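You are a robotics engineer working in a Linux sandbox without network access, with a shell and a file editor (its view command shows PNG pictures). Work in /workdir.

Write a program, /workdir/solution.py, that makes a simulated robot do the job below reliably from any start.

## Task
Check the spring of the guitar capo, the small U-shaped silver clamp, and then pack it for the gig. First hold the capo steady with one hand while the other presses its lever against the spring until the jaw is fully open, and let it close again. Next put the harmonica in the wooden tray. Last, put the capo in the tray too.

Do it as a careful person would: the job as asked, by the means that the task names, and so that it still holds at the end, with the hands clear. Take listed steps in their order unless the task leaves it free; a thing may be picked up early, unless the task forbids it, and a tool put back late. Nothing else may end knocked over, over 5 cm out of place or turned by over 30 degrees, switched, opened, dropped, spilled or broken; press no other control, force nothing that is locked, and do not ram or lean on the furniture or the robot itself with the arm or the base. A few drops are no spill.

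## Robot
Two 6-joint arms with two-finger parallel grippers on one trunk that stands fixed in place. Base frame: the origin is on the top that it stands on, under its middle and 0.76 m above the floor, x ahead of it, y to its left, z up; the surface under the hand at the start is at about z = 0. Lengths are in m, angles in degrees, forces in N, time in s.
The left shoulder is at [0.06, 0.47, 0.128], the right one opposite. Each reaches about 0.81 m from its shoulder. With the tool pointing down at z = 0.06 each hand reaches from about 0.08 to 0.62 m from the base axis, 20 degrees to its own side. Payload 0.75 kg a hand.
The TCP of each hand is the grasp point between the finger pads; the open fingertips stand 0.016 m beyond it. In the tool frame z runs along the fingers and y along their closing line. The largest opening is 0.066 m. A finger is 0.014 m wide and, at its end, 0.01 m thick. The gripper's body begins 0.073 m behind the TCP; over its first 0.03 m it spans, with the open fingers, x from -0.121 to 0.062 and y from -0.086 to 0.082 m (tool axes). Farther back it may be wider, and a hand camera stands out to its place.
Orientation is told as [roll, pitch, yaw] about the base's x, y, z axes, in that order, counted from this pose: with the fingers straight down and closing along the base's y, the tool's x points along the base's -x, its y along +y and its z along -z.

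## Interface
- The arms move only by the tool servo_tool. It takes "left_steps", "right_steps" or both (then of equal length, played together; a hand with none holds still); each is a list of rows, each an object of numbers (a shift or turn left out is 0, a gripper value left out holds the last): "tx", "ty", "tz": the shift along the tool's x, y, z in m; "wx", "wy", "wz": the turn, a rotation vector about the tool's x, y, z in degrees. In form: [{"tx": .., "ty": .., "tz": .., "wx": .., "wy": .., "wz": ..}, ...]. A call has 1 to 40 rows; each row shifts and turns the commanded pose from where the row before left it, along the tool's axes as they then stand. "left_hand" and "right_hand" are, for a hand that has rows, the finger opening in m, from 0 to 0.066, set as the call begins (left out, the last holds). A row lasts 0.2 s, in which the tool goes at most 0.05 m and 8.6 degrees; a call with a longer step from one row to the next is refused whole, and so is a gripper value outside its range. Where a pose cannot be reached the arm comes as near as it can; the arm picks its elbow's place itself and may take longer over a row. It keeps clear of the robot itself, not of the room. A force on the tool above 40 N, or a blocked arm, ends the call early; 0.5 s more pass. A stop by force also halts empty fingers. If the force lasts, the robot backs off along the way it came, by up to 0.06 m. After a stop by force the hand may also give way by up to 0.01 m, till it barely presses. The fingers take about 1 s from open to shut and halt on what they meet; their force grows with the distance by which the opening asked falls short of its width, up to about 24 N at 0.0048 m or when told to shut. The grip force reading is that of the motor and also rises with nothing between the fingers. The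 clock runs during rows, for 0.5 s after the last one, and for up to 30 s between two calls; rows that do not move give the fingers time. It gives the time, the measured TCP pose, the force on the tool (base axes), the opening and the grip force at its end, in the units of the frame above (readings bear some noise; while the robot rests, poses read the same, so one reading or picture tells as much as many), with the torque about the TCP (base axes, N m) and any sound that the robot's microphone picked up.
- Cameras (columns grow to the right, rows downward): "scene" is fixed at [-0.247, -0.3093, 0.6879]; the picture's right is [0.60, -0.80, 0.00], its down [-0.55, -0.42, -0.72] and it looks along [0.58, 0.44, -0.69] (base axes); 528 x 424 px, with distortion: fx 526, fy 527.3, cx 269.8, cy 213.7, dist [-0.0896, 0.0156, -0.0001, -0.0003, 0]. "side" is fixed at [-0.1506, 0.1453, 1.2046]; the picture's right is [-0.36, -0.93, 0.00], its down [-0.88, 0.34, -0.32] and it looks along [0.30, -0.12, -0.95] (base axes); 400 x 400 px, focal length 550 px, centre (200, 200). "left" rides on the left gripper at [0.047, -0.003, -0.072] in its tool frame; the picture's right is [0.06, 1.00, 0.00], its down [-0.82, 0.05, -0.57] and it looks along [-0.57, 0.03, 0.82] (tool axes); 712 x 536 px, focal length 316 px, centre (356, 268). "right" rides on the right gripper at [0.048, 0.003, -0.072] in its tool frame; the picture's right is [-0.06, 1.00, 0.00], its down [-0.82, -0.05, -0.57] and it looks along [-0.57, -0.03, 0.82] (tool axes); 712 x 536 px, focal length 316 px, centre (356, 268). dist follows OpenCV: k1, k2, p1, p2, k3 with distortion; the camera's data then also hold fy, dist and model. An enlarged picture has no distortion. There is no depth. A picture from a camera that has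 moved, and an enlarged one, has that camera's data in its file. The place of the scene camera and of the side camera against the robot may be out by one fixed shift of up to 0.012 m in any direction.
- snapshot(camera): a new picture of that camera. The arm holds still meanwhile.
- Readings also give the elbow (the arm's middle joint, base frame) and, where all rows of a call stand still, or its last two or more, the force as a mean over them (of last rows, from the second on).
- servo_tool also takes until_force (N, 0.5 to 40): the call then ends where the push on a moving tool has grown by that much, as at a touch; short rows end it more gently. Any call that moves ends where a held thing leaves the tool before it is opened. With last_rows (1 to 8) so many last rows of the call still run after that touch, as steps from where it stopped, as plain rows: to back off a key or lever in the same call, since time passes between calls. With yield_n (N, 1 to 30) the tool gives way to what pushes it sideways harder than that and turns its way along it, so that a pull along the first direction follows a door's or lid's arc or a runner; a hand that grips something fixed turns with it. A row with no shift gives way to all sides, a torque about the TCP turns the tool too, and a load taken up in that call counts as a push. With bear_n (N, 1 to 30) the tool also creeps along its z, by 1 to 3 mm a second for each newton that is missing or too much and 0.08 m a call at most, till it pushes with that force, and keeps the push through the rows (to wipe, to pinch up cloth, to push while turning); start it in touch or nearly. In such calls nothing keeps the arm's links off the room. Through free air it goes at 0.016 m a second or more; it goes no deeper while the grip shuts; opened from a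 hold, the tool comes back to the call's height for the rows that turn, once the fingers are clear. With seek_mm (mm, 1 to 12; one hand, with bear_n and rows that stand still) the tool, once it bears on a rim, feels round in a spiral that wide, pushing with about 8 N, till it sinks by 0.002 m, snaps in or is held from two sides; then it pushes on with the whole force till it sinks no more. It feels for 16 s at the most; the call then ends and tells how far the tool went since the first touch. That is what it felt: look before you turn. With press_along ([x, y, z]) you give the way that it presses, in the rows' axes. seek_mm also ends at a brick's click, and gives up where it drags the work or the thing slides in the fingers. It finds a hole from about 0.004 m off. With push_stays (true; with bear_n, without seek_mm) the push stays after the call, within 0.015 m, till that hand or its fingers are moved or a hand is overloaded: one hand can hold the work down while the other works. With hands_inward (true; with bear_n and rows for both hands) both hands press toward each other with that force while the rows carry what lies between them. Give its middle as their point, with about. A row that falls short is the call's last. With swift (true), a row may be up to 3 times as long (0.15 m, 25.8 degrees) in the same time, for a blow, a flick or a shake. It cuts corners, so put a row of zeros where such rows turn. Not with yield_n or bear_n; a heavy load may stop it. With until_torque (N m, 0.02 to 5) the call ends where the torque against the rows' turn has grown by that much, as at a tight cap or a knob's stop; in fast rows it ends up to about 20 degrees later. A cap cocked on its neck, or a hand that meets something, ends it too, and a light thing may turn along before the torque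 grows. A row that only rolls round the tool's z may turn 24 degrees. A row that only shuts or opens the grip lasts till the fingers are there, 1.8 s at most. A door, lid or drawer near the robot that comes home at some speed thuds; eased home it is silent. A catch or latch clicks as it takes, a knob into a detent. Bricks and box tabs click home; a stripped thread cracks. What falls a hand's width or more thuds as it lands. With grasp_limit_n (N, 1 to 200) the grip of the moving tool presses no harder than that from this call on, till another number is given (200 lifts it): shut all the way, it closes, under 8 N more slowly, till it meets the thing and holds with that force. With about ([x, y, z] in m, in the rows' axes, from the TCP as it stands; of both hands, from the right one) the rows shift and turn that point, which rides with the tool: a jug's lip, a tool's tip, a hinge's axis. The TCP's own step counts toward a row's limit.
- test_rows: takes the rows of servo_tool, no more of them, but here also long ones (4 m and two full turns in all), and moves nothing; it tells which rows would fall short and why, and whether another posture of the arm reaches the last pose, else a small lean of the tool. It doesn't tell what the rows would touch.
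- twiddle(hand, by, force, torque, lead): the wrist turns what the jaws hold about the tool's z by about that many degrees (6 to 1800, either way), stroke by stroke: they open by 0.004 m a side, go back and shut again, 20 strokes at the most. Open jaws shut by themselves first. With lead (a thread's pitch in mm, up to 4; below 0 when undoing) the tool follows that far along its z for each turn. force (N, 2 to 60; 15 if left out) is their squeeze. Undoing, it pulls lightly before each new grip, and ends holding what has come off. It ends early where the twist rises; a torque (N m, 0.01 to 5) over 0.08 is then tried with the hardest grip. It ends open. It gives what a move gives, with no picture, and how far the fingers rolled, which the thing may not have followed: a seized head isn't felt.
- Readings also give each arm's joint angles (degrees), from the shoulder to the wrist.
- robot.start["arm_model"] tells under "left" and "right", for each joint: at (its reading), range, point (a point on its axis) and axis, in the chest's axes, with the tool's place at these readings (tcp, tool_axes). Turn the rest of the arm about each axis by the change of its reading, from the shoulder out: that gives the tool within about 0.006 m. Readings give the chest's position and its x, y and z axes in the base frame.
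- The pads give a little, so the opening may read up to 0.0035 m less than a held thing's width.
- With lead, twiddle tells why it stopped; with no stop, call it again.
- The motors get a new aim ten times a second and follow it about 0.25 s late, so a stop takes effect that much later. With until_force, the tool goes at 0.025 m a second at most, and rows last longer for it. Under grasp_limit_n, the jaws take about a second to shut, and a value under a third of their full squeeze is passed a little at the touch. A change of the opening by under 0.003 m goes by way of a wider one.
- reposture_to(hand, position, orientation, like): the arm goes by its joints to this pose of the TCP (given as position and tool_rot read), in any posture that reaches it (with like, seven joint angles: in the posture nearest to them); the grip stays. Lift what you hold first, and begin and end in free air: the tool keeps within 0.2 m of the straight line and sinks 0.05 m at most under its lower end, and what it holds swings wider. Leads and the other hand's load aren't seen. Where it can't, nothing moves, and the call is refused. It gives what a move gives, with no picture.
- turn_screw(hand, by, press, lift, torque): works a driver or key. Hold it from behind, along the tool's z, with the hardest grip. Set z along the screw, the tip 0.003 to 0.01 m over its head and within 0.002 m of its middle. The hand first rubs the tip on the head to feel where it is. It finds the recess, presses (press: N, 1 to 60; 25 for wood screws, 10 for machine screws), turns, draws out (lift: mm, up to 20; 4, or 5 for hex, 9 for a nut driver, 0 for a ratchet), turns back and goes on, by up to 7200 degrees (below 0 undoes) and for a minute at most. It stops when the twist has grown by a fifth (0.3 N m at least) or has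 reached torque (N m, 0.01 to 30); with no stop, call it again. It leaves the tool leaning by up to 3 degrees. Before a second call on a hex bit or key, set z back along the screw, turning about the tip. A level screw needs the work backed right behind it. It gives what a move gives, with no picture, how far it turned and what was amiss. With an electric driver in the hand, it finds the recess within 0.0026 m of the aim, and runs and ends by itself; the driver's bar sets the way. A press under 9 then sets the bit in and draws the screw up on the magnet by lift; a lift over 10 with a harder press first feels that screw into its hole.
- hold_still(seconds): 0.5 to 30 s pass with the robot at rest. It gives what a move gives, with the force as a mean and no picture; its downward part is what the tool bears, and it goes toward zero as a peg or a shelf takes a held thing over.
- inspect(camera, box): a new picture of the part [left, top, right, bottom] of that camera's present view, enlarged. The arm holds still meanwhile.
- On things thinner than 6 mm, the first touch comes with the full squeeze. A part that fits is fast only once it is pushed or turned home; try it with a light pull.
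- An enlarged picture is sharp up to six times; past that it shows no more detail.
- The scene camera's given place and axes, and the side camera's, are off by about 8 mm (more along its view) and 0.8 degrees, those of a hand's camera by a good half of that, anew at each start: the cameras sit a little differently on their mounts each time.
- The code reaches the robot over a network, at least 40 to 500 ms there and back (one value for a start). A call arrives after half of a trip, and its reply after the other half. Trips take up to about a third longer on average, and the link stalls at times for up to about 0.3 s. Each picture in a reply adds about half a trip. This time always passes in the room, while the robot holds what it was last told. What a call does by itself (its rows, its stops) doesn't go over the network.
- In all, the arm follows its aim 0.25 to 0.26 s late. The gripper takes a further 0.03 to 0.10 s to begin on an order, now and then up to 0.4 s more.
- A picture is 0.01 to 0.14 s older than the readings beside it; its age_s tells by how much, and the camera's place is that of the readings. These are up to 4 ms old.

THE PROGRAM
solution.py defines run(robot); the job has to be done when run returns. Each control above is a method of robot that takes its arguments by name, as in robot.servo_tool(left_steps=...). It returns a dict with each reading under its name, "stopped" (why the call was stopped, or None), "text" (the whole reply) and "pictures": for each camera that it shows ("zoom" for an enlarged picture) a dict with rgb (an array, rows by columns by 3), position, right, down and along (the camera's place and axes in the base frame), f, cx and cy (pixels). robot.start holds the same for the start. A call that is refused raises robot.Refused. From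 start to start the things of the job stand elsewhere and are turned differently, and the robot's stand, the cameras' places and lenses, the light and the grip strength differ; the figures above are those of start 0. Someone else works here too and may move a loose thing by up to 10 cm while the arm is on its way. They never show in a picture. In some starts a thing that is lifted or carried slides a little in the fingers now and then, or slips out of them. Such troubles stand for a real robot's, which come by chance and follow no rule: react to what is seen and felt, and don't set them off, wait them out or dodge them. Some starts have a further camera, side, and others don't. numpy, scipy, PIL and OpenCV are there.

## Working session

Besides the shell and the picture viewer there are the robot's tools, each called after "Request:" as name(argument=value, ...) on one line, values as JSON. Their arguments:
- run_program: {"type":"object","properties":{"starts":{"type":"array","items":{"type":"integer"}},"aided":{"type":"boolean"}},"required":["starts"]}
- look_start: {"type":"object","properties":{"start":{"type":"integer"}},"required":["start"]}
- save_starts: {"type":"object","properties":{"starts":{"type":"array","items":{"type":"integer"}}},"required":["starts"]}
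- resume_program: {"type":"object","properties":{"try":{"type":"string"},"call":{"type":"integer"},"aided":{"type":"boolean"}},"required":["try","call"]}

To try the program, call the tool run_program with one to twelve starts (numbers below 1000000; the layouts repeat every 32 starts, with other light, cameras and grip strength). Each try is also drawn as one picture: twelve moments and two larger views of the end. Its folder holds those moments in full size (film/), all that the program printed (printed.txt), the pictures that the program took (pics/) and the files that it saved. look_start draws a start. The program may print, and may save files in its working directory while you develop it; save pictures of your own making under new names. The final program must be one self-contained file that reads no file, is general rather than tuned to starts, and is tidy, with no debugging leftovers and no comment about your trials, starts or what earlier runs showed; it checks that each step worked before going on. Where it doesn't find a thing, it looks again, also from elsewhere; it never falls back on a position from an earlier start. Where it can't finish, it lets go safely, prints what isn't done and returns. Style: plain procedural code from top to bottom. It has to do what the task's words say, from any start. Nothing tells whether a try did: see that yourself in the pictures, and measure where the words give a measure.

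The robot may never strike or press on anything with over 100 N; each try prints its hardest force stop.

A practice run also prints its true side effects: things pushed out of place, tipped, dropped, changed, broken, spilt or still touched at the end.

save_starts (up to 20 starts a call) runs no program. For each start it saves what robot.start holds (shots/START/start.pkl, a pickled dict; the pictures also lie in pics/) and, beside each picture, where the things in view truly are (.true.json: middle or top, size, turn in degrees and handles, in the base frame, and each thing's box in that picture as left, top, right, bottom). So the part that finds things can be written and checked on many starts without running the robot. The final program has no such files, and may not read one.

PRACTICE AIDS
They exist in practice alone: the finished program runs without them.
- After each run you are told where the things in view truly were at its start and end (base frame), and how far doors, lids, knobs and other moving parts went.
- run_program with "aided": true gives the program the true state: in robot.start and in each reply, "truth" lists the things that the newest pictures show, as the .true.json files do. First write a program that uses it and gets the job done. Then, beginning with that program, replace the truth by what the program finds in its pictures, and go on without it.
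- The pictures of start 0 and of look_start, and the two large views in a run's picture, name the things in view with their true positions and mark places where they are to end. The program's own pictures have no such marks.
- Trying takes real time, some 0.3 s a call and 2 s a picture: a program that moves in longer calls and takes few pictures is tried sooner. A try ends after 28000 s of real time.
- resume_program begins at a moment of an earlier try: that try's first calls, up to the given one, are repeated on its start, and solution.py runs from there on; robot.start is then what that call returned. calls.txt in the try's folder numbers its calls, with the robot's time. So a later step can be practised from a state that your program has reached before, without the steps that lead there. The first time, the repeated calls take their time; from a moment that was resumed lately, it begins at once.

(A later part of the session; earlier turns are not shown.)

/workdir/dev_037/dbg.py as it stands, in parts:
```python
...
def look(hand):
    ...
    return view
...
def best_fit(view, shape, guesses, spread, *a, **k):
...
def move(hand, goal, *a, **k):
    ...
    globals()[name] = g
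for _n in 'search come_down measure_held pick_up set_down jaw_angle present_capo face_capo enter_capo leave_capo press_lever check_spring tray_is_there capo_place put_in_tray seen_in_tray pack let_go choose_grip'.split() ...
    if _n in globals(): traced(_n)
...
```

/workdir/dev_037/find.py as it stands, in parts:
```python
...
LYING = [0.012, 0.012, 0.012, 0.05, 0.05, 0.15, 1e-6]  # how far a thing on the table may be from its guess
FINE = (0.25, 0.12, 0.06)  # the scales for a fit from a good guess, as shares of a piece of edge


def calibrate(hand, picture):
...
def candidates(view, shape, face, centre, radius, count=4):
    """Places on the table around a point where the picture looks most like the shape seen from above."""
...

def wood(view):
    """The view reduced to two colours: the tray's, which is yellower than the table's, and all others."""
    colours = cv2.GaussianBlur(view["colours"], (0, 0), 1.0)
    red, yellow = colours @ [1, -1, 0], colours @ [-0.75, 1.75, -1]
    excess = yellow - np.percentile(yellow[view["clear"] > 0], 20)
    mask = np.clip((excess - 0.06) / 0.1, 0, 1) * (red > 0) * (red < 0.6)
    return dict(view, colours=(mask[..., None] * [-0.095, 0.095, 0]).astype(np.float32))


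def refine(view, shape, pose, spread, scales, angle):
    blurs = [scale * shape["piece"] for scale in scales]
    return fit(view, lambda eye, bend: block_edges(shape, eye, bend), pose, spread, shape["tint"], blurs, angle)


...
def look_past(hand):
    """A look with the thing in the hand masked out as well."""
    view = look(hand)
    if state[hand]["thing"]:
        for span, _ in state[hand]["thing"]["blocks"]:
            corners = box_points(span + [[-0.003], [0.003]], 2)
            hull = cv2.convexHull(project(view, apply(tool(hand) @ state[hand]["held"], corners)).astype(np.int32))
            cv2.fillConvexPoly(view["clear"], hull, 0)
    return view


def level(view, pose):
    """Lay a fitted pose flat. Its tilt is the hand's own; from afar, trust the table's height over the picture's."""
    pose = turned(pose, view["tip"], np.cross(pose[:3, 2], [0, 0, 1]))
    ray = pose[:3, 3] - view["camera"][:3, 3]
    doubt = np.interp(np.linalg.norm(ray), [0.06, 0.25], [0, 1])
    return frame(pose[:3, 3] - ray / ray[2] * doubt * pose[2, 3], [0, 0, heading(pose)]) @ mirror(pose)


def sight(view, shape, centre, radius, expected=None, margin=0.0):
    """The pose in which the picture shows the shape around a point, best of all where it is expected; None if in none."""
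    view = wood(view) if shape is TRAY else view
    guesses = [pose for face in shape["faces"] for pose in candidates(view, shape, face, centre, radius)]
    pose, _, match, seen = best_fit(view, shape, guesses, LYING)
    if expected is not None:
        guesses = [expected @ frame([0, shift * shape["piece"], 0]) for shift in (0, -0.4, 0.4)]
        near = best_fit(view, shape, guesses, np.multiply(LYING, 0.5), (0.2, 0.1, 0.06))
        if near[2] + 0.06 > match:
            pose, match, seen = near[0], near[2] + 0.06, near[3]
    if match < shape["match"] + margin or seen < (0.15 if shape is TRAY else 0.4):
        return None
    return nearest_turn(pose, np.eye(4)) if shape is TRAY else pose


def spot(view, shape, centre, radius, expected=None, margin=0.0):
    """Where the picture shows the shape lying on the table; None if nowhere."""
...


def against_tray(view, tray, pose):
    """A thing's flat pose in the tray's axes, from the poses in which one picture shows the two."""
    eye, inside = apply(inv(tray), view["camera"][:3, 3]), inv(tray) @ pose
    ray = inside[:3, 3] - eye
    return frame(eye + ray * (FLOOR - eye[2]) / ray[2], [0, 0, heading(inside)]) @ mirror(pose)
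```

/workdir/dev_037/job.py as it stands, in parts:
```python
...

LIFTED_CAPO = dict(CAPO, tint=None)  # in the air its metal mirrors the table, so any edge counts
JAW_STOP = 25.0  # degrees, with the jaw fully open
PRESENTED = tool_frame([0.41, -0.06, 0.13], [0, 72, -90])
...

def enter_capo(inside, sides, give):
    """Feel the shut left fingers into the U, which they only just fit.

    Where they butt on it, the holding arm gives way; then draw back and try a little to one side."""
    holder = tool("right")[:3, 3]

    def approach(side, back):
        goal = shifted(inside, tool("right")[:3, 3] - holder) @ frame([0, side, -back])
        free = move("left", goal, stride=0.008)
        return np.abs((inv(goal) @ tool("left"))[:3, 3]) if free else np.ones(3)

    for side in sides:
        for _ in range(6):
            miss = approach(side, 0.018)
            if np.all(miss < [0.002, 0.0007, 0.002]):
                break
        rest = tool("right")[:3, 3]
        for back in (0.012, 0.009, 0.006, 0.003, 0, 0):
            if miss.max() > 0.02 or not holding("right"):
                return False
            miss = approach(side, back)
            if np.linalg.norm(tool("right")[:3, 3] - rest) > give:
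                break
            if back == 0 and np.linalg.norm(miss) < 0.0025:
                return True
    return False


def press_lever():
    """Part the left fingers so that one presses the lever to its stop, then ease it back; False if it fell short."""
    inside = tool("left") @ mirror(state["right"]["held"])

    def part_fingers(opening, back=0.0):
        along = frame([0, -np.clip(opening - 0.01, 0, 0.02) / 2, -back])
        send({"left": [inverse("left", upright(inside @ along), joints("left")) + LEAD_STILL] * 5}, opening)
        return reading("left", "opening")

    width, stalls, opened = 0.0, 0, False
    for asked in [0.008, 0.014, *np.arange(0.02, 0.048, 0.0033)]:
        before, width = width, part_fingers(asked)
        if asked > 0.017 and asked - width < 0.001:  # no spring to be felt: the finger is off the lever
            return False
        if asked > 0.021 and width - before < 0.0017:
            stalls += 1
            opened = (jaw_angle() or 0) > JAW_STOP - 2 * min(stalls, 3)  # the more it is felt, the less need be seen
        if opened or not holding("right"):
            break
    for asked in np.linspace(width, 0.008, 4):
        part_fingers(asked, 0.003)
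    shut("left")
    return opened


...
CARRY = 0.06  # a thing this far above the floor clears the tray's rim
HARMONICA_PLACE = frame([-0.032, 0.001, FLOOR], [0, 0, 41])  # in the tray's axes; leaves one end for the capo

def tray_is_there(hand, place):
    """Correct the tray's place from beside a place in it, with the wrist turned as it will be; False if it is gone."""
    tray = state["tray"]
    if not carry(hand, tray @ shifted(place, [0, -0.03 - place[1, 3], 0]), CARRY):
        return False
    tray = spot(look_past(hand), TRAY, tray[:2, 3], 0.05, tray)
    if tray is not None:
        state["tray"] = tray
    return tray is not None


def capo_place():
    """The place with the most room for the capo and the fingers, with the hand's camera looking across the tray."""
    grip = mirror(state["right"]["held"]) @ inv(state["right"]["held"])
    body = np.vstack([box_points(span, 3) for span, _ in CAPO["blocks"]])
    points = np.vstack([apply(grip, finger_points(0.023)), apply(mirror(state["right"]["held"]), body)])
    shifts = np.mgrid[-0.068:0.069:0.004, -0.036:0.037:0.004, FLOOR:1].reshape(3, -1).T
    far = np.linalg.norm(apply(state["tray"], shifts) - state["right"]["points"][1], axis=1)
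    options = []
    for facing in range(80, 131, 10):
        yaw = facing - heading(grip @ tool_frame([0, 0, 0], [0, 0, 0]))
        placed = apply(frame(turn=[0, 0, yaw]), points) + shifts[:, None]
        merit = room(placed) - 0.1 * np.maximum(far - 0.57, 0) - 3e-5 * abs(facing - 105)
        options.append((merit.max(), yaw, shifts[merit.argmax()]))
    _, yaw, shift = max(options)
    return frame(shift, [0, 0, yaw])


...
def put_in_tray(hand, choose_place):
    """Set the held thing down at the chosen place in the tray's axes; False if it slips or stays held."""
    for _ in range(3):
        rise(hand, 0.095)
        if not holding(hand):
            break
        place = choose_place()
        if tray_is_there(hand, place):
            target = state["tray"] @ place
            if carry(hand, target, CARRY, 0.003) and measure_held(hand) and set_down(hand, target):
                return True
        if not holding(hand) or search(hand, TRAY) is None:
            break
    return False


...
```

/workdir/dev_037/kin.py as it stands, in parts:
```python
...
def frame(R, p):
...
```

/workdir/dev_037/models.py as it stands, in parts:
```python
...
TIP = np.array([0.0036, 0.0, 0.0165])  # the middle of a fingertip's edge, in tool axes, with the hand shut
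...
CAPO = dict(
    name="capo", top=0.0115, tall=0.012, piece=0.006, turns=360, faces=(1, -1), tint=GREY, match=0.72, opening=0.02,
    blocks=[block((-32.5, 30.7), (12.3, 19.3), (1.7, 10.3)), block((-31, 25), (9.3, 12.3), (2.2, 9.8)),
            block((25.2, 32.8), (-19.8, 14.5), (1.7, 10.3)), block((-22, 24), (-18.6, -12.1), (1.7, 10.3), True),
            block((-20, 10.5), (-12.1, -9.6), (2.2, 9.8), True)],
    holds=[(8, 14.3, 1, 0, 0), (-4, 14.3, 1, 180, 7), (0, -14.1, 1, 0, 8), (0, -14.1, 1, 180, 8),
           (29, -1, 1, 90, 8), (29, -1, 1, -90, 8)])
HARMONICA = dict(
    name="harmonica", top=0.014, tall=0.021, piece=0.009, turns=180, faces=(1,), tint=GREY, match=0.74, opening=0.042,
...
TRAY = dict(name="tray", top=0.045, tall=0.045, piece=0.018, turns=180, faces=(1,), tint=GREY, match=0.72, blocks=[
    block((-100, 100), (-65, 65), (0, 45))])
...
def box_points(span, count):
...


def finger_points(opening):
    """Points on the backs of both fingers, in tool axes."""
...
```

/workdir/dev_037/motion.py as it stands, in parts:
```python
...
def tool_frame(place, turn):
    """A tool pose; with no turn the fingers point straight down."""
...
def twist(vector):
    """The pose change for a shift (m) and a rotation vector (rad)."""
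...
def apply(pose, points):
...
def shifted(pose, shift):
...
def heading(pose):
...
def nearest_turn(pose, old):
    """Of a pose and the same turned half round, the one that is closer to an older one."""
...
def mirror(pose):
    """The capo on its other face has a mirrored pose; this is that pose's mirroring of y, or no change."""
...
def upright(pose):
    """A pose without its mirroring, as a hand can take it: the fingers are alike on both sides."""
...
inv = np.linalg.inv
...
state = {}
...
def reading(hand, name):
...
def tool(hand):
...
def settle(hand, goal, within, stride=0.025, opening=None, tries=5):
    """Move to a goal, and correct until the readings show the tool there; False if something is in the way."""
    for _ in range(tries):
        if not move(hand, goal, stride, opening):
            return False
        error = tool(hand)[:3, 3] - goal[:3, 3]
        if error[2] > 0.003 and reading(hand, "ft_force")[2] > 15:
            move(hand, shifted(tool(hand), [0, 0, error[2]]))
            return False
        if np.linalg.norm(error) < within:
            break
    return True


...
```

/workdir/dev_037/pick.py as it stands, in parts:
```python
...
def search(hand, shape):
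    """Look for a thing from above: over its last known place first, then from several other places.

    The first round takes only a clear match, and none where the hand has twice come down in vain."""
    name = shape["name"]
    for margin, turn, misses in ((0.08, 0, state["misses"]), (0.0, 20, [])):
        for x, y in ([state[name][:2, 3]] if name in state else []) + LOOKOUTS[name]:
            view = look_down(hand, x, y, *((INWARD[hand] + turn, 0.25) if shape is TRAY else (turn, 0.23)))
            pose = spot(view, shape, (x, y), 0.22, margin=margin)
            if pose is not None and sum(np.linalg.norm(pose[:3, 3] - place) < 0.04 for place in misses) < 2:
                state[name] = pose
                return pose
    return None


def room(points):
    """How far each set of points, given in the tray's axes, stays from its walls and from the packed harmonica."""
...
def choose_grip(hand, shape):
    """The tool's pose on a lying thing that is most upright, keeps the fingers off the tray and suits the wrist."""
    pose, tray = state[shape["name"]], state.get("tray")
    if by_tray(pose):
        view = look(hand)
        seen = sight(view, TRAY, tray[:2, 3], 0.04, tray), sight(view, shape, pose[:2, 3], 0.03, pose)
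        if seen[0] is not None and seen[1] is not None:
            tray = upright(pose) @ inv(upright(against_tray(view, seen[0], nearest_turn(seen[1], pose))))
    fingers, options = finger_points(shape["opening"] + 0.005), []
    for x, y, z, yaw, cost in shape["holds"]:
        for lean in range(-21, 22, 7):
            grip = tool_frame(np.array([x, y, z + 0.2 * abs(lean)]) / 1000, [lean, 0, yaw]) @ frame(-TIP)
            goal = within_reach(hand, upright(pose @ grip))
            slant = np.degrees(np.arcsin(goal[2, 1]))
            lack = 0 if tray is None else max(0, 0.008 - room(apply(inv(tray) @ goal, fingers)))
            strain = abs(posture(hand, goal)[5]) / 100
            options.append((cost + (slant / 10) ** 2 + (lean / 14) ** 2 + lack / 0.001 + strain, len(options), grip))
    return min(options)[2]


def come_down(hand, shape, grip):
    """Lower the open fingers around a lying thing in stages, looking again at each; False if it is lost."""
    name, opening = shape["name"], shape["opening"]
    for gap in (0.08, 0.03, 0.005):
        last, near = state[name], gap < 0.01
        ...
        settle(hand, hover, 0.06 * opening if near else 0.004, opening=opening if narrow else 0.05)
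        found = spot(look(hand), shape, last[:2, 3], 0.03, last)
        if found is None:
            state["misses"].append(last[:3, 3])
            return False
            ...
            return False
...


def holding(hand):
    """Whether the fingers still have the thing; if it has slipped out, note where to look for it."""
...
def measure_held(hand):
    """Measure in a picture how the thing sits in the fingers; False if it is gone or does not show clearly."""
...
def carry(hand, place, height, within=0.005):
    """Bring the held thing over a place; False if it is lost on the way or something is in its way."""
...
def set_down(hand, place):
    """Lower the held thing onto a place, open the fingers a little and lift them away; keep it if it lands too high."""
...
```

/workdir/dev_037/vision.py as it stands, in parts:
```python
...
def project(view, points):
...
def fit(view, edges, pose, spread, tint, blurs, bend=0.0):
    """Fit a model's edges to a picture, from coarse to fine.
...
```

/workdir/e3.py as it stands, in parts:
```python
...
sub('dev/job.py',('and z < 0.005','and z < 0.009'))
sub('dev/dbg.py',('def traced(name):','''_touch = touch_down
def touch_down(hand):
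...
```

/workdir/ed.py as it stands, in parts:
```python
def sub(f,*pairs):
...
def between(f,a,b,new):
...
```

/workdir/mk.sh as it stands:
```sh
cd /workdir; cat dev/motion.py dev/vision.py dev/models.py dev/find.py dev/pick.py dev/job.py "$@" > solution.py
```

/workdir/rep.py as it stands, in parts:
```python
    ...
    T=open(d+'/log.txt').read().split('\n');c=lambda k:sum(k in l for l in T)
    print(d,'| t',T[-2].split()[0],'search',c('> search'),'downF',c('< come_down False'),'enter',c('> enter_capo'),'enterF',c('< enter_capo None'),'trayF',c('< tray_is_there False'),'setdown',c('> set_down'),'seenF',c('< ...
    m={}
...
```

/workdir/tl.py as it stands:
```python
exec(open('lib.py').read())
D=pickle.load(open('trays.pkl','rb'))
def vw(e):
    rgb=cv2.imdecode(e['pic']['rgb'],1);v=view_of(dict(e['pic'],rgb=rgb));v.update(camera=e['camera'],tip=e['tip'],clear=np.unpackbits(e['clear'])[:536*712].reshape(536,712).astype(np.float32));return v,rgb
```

View /workdir/pics/m.png

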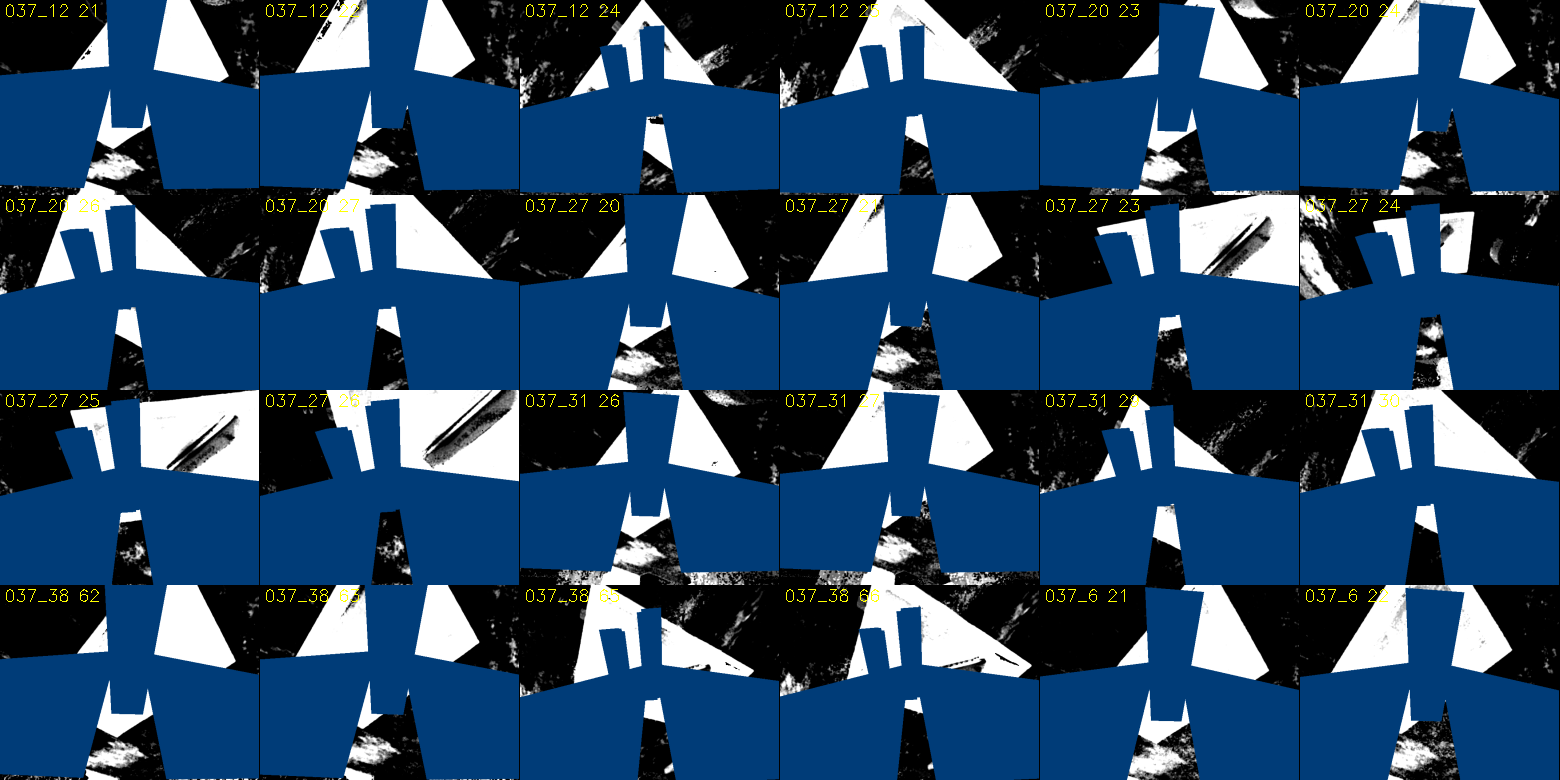

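```bash
cd /workdir && cat > t59.py <<'EOF'
exec(open('tl.py').read())
import sys
def fit_silhouette(view, pose):
    gain = cv2.resize((view["colours"][..., 1] / 0.095 - 0.5) * view["clear"], None, fx=0.25, fy=0.25, interpolation=cv2.INTER_AREA)
    corners, spread = apply(pose, box_points(TRAY["blocks"][0][0], 2)) - view["tip"], np.array([0.015, 0.015, 0.006, 0.07, 0.07, 0.07])
    def merit(change):
        pixels = (project(view, apply(twist(change), corners) + view["tip"]) - 1.5) / 4
        outline = cv2.convexHull(np.int32(16 * np.clip(pixels, -1e4, 1e4)))
        inside = cv2.fillConvexPoly(np.zeros(gain.shape, np.uint8), outline, 1, shift=4)
        return gain[inside > 0].sum() / K - np.sum((change / spread) ** 2)
    random, mean, scatter = np.random.default_rng(0), np.zeros(6), np.diag(spread ** 2)
    for _ in range(14):
        trials = random.multivariate_normal(mean, scatter, 250)
        best = np.array(sorted(trials, key=merit)[-25:])
        scatter = 0.75 * (best - mean).T @ (best - mean) / len(best) + 0.25 * scatter
        mean = best.mean(axis=0)
    return frame(view["tip"]) @ twist(mean) @ frame(-view["tip"]) @ pose
K=float(sys.argv[1]);rng=np.random.default_rng(1);t0=time.time();n=0
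for e in [e for e in D if e['name'].startswith('037') and e['tool'][2,3]<.13]:
    v,rgb=vw(e);w=wood(v);R=[]
    t=np.array([.055,0,0]) if e['hand']=='right' else np.array([-.032,0,0])
    for k in range(4):
        g=e['true']@frame([*(np.array([[1,1],[1,-1],[-1,1],[-1,-1]])[k]*.015),0],[0,0,rng.uniform(-4,4)])
        p=fit_silhouette(w,g);n+=1
        m=refine(w,TRAY,p,[.001]*3+[.005]*3+[1e-6],(0.06,),0)
        R.append(np.r_[(apply(level(v,p),t)-apply(e['true'],t))[:2]*1e3,Rotation.from_matrix(p[:3,:3]).as_euler('xyz',degrees=True),p[2,3]*1e3,m[2],m[3]])
    R=np.array(R);old=[f for f in e['fits']]
    o=(apply(nearest_turn(level(v,(old[1] if old[1][2]+.06>old[0][2] else old[0])[0]),np.eye(4)),t)-apply(e['true'],t))[:2]*1e3 if len(old)==2 else None
    print(e['name'],e['i'],e['hand'][0],'%.0f'%heading(e['tool']@tool_frame([0,0,0],[0,0,0])),'mean',np.round(R.mean(0)[:6],0),'range',np.round(np.ptp(R,axis=0)[:2],1),'m %.2f s %.2f'%tuple(R.min(0)[6:]),'old',None if o is None else np.round(o))
print((time.time()-t0)/n)
EOF
python t59.py 4
```

```text
037_12 21 l 44 mean [ 2.  2.  1. -1.  2.  0.] range [1. 1.] m 1.00 s 0.36 old [4. 2.]
037_12 22 l 44 mean [ 3.  2.  1. -1.  2. -1.] range [0.7 1.2] m 1.00 s 0.28 old None
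037_12 24 r 132 mean [ 1. -7.  1.  2. -5.  2.] range [1.8 1.2] m 0.90 s 0.25 old [-1. -5.]
037_12 25 r 125 mean [-2. -7.  1.  1. -5.  1.] range [1.7 1.2] m 0.98 s 0.33 old None
037_20 23 l 41 mean [-1. -0.  0. -0. -1. -4.] range [2.  1.5] m 0.95 s 0.35 old [ 0. -0.]
037_20 24 l 41 mean [-1. -0. -0. -1. -0. -5.] range [1.  1.6] m 1.00 s 0.31 old None
037_20 26 r 129 mean [ 1. -7. -1.  1. -2.  2.] range [2.6 0.8] m 1.00 s 0.25 old [ 0. -7.]
037_20 27 r 129 mean [ 2. -7. -0.  2. -1.  2.] range [1.5 0.5] m 1.00 s 0.33 old None
037_27 20 l 39 mean [ 7.  2. -0. -2. -4.  1.] range [0.6 0.6] m 1.00 s 0.36 old [9. 2.]
037_27 21 l 38 mean [ 4.  3.  0. -2. -4. -1.] range [1.  2.3] m 1.00 s 0.33 old None
037_27 23 r 87 mean [ 3.  4. -1. -0.  2. -3.] range [3.6 1.1] m 1.00 s 0.11 old [6. 3.]
037_27 25 r 91 mean [ 4.  3. -1. -0.  2. -3.] range [3. 1.] m 1.00 s 0.14 old [16.  2.]
037_27 26 r 92 mean [ 4. -2. -0. -0.  1. -1.] range [ 3.9 20.7] m 0.00 s 0.00 old None
037_31 26 l 38 mean [ 8.  7.  1. -1. -3. -1.] range [1.  0.9] m 1.00 s 0.33 old [9. 7.]
037_31 27 l 38 mean [ 6.  8.  0. -1. -3. -3.] range [1.  2.1] m 1.00 s 0.33 old None
037_31 29 r 127 mean [-7.  6.  2.  1. -1.  2.] range [3.2 1.7] m 0.98 s 0.14 old [-10.   8.]
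037_31 30 r 128 mean [-8.  7.  2.  1. -1.  1.] range [1.5 0.9] m 1.00 s 0.31 old None
037_38 62 l 43 mean [ 0. -2. -1. -1.  2. -1.] range [2.  1.2] m 1.00 s 0.36 old [ 2. -2.]
037_38 63 l 43 mean [ 1. -2. -0. -1.  2. -2.] range [0.8 0.9] m 1.00 s 0.28 old None
037_38 65 r 122 mean [ 19.  -2.  -5.  -6.   3. -13.] range [3.1 0.5] m 0.99 s 0.36 old [19. -1.]
037_38 66 r 122 mean [ 17.  -3.  -4.  -6.   2. -13.] range [1.1 1.1] m 1.00 s 0.39 old None
037_6 21 l 44 mean [-1. -1. -0. -2.  2. -1.] range [1.6 2.6] m 0.94 s 0.33 old [ 2. -1.]
037_6 22 l 43 mean [-0. -1. -0. -2.  2. -2.] range [0.6 2.2] m 1.00 s 0.36 old None
037_6 24 r 92 mean [ 17.  -3.  -5.  -7.   2. -14.] range [2.9 0.9] m 1.00 s 0.42 old [26. -7.]
037_6 25 r 90 mean [17. -6. -1. -4.  0. -7.] range [ 7.  14.7] m 0.00 s 0.00 old None
0.22224101543426514
```

```bash
cd /workdir && python - <<'EOF'
from ed import *
sub('dev/motion.py',('''        if error[2] > 0.003 and reading(hand, "ft_force")[2] > 15:''','''        if reading(hand, "ft_force")[2] > np.interp(error[2], [0.002, 0.003, 0.006], [100, 15, 7]):'''))
sub('dev/models.py',('''HARMONICA = dict(''','''SHINY_CAPO = dict(CAPO, tint=None)  # where its metal mirrors the table or the light, any edge counts
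HARMONICA = dict('''))
s=open('dev/job.py').read().replace('''LIFTED_CAPO = dict(CAPO, tint=None)  # in the air its metal mirrors the table, so any edge counts
''','').replace('LIFTED_CAPO','SHINY_CAPO');open('dev/job.py','w').write(s)
between('dev/find.py','def wood(','def refine','''def wood(view):
    """How surely each pixel has the tray's colour, which is yellower than the table's."""
    colours = cv2.GaussianBlur(view["colours"], (0, 0), 1.0)
    red, yellow = colours @ [1, -1, 0], colours @ [-0.75, 1.75, -1]
    excess = yellow - np.percentile(yellow[view["clear"] > 0], 20)
    return np.clip((excess - 0.06) / 0.1, 0, 1) * (red > 0) * (red < 0.6)


def two_tone(view):
    return dict(view, colours=(wood(view)[..., None] * [-0.095, 0.095, 0]).astype(np.float32))


''')
between('dev/find.py','def sight(','def against_tray','''def sight(view, shape, centre, radius, margin=0.0):
    """The pose in which the picture shows the shape around a point; None if it does not."""
    view = two_tone(view) if shape is TRAY else view
    guesses = [pose for face in shape["faces"] for pose in candidates(view, shape, face, centre, radius)]
    pose, _, match, seen = best_fit(view, shape, guesses, LYING)
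    if match < shape["match"] + margin or seen < (0.15 if shape is TRAY else 0.4):
        return None
    return nearest_turn(pose, np.eye(4)) if shape is TRAY else pose


def follow(view, shape, expected):
    """The pose in which a close picture shows a thing near where it is expected; None if it does not."""
    guesses = [pose for face in shape["faces"] for pose in candidates(view, shape, face, expected[:2, 3], 0.03)]
    pose, _, match, seen = best_fit(view, shape, guesses, LYING)
    guesses = [expected @ frame([0, shift * shape["piece"], 0]) for shift in (0, -0.4, 0.4)]
    near = best_fit(view, shape, guesses, np.multiply(LYING, 0.5), CLOSE)
    if near[2] + 0.06 > match:
        pose, match, seen = near[0], near[2] + 0.06, near[3]
    if shape is CAPO:  # its edges are sharp enough to tell the hand's own tilt
        guesses = [pose @ frame([shift, 0, 0]) for shift in (0, -0.004, 0.004)]
        pose, _, sharp, seen = best_fit(view, SHINY_CAPO, guesses, [0.005] * 3 + [0.06, 0.1, 0.05, 1e-6], CLOSE)
        match = max(match, sharp - 0.2)
    return pose if match > shape["match"] and seen > 0.4 else None


def follow_tray(view, expected):
    """The tray's pose from its silhouette, however little of it shows; None if it is not near where it is expected."""
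    gain = cv2.resize((wood(view) - 0.5) * view["clear"], None, fx=0.25, fy=0.25, interpolation=cv2.INTER_AREA)
    corners, spread = box_points(TRAY["blocks"][0][0], 2), np.array([0.015, 0.015, 0.006, 0.07, 0.07, 0.07])
    to_tip, from_tip = frame(view["tip"]), frame(-view["tip"]) @ expected

    def merit(change):
        pixels = (project(view, apply(to_tip @ twist(change) @ from_tip, corners)) - 1.5) / 4
        outline = cv2.convexHull(np.int32(16 * np.clip(pixels, -1e4, 1e4)))
        inside = cv2.fillConvexPoly(np.zeros(gain.shape, np.uint8), outline, 1, shift=4)
        return gain[inside > 0].sum() / 4 - np.sum((change / spread) ** 2)

    random, mean, scatter = np.random.default_rng(0), np.zeros(6), np.diag(spread ** 2)
    for _ in range(16):
        best = np.array(sorted(random.multivariate_normal(mean, scatter, 300), key=merit)[-30:])
        scatter = 0.75 * (best - mean).T @ (best - mean) / len(best) + 0.25 * scatter
        mean = best.mean(axis=0)
    pose = to_tip @ twist(mean) @ from_tip
    _, _, match, seen = best_fit(two_tone(view), TRAY, [pose], np.multiply(LYING, 0.1), FINE[2:])
    return pose if match > TRAY["match"] and seen > 0.08 else None


''')
sub('dev/find.py',('''as shares of a piece of edge
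''','''as shares of a piece of edge
CLOSE = (0.2, 0.1, 0.06)
'''))
sub('dev/pick.py',('''            pose = spot(view, shape, (x, y), 0.22, margin=margin)
            if pose is not None and sum(np.linalg.norm(pose[:3, 3] - place) < 0.04 for place in misses) < 2:
''','''            pose = level(view, sight(view, shape, (x, y), 0.22, margin))
            if pose is not None and sum(np.linalg.norm(pose[:3, 3] - place) < 0.04 for place in misses) < 2:
'''),
('''        seen = sight(view, TRAY, tray[:2, 3], 0.04, tray), sight(view, shape, pose[:2, 3], 0.03, pose)
''','''        seen = follow_tray(view, tray), sight(view, shape, pose[:2, 3], 0.04)
'''),
('''        found = spot(look(hand), shape, last[:2, 3], 0.03, last)
''','''        view = look(hand)
        found = level(view, follow(view, shape, last))
'''))
sub('dev/find.py',('''picture's."""
    pose = turned''','''picture's."""
    if pose is None:
        return None
    pose = turned'''))
between('dev/job.py','def tray_is_there','def capo_place','''def hover_over_tray(hand, place):
    """Bring the held thing over a place in the tray's axes, correcting the tray's pose from there; False if it is gone."""
    for _ in range(4):
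        last = state["tray"]
        if not carry(hand, last @ place, CARRY, 0.004):
            return False
        view = look_past(hand)
        tray = level(view, follow_tray(view, last))
        if tray is None:
            return False
        state["tray"] = tray
        if np.linalg.norm(((tray - last) @ place)[:2, 3]) < 0.004:
            break
    return True


''')
sub('dev/job.py',('range(80, 131, 10)','range(115, 136, 5)'),(' - 3e-5 * abs(facing - 105)',''),
('with the hand\'s camera looking across the tray','with the hand\'s camera over a corner of the tray'),
('''        if tray_is_there(hand, place):
            target = state["tray"] @ place
            if carry(hand, target, CARRY, 0.003) and measure_held(hand) and set_down(hand, target):
                return True
''','''        if hover_over_tray(hand, place):
            measure_held(hand)
            if carry(hand, state["tray"] @ place, CARRY, 0.003) and set_down(hand, state["tray"] @ place):
                return True
'''))
between('dev/job.py','def enter_capo','def press_lever','''def enter_capo(inside, sides, give):
    """Feel the shut left fingers into the U, which they only just fit.

    Where they butt on it, the holding arm gives way; then draw back and try a little to one side."""
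    holder = tool("right")[:3, 3]

    def goal(side, back):
        return shifted(inside, tool("right")[:3, 3] - holder) @ frame([0, side, -back])

    for side in sides:
        for back in (0.028, 0.028, *np.linspace(0.024, 0, 9), 0):
            if back > 0.016:
                rest = tool("right")[:3, 3]
            if not (move("left", goal(side, back), stride=0.008) and holding("right")):
                return False
            short = (inv(tool("left")) @ goal(side, 0))[2, 3]
            if short < 0.001 or (back < 0.016 and np.linalg.norm(tool("right")[:3, 3] - rest) > give):
                break
        if short < 0.0035:
            return True
    return False


''')
sub('dev/dbg.py',('tray_is_there','hover_over_tray follow_tray'))
EOF
sed -i 's/< tray_is_there False/< hover_over_tray False/; s/< enter_capo None/< enter_capo False/' rep.py
grep -n "spot(" dev/{find,pick,job}.py; cat > t60.py <<'EOF'
exec(open('lib.py').read())
state.update(right=dict(points=np.array([[0,0,0],[.06,-.47,.128]])))
for tx,ty in ((.17,.03),(.22,.08)):
  state['tray']=frame([tx,ty,0])
  for H in (HARMONICA_PLACE,shifted(HARMONICA_PLACE,[.008,-.008,0])):
    state['packed']=H;out=[]
    for face in (1,-1):
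      for x,y,z,yaw,_ in CAPO['holds']:
        grip=tool_frame(np.array([x,y,z])/1000,[0,0,yaw])@frame(-TIP);pose=np.diag([1,face,1,1.])
        state['right']['held']=inv(upright(pose@grip))@pose
        p=capo_place();g=p@mirror(state['right']['held'])@inv(state['right']['held'])
        pts=np.vstack([apply(g,finger_points(.023)),apply(g@state['right']['held'],np.vstack([box_points(s,3) for s,_ in CAPO['blocks']]))])
        out.append('%.0f(%.0f,%.0f,%.0f)'%(room(pts)*1e3,p[0,3]*1e3,p[1,3]*1e3,heading(g@tool_frame([0,0,0],[0,0,0]))))
    print(*out)
EOF
python t60.py
```

```text
13(52,-8,130) 10(36,-8,115) 9(40,-12,135) 15(48,-4,115) 13(20,-16,130) 12(44,8,135) 12(40,-16,135) 10(48,-12,115) 11(48,-12,115) 10(40,-12,135) 13(52,0,115) 11(24,-12,125)
9(56,-12,130) 7(44,-4,135) 4(44,-16,135) 10(52,-8,115) 9(28,-20,135) 8(48,0,130) 7(48,-20,135) 6(48,-16,130) 7(52,-20,115) 6(44,-16,135) 10(52,-8,115) 8(32,-12,135)
13(52,-8,130) 10(36,-8,115) 9(40,-12,135) 14(44,-4,120) 13(20,-16,130) 11(44,-8,115) 12(40,-16,135) 10(48,-12,115) 11(48,-12,115) 10(40,-12,135) 13(52,0,115) 11(24,-12,125)
9(56,-12,130) 7(44,-12,125) 4(44,-16,135) 10(52,-8,115) 9(28,-20,135) 7(48,-12,115) 7(48,-20,135) 6(48,-16,130) 7(52,-20,115) 6(44,-16,135) 10(52,-8,115) 8(32,-12,135)
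```

```bash
cd /workdir && sh mk.sh dev/dbg.py && python -c "import solution" && echo ok
```

```text
ok
```

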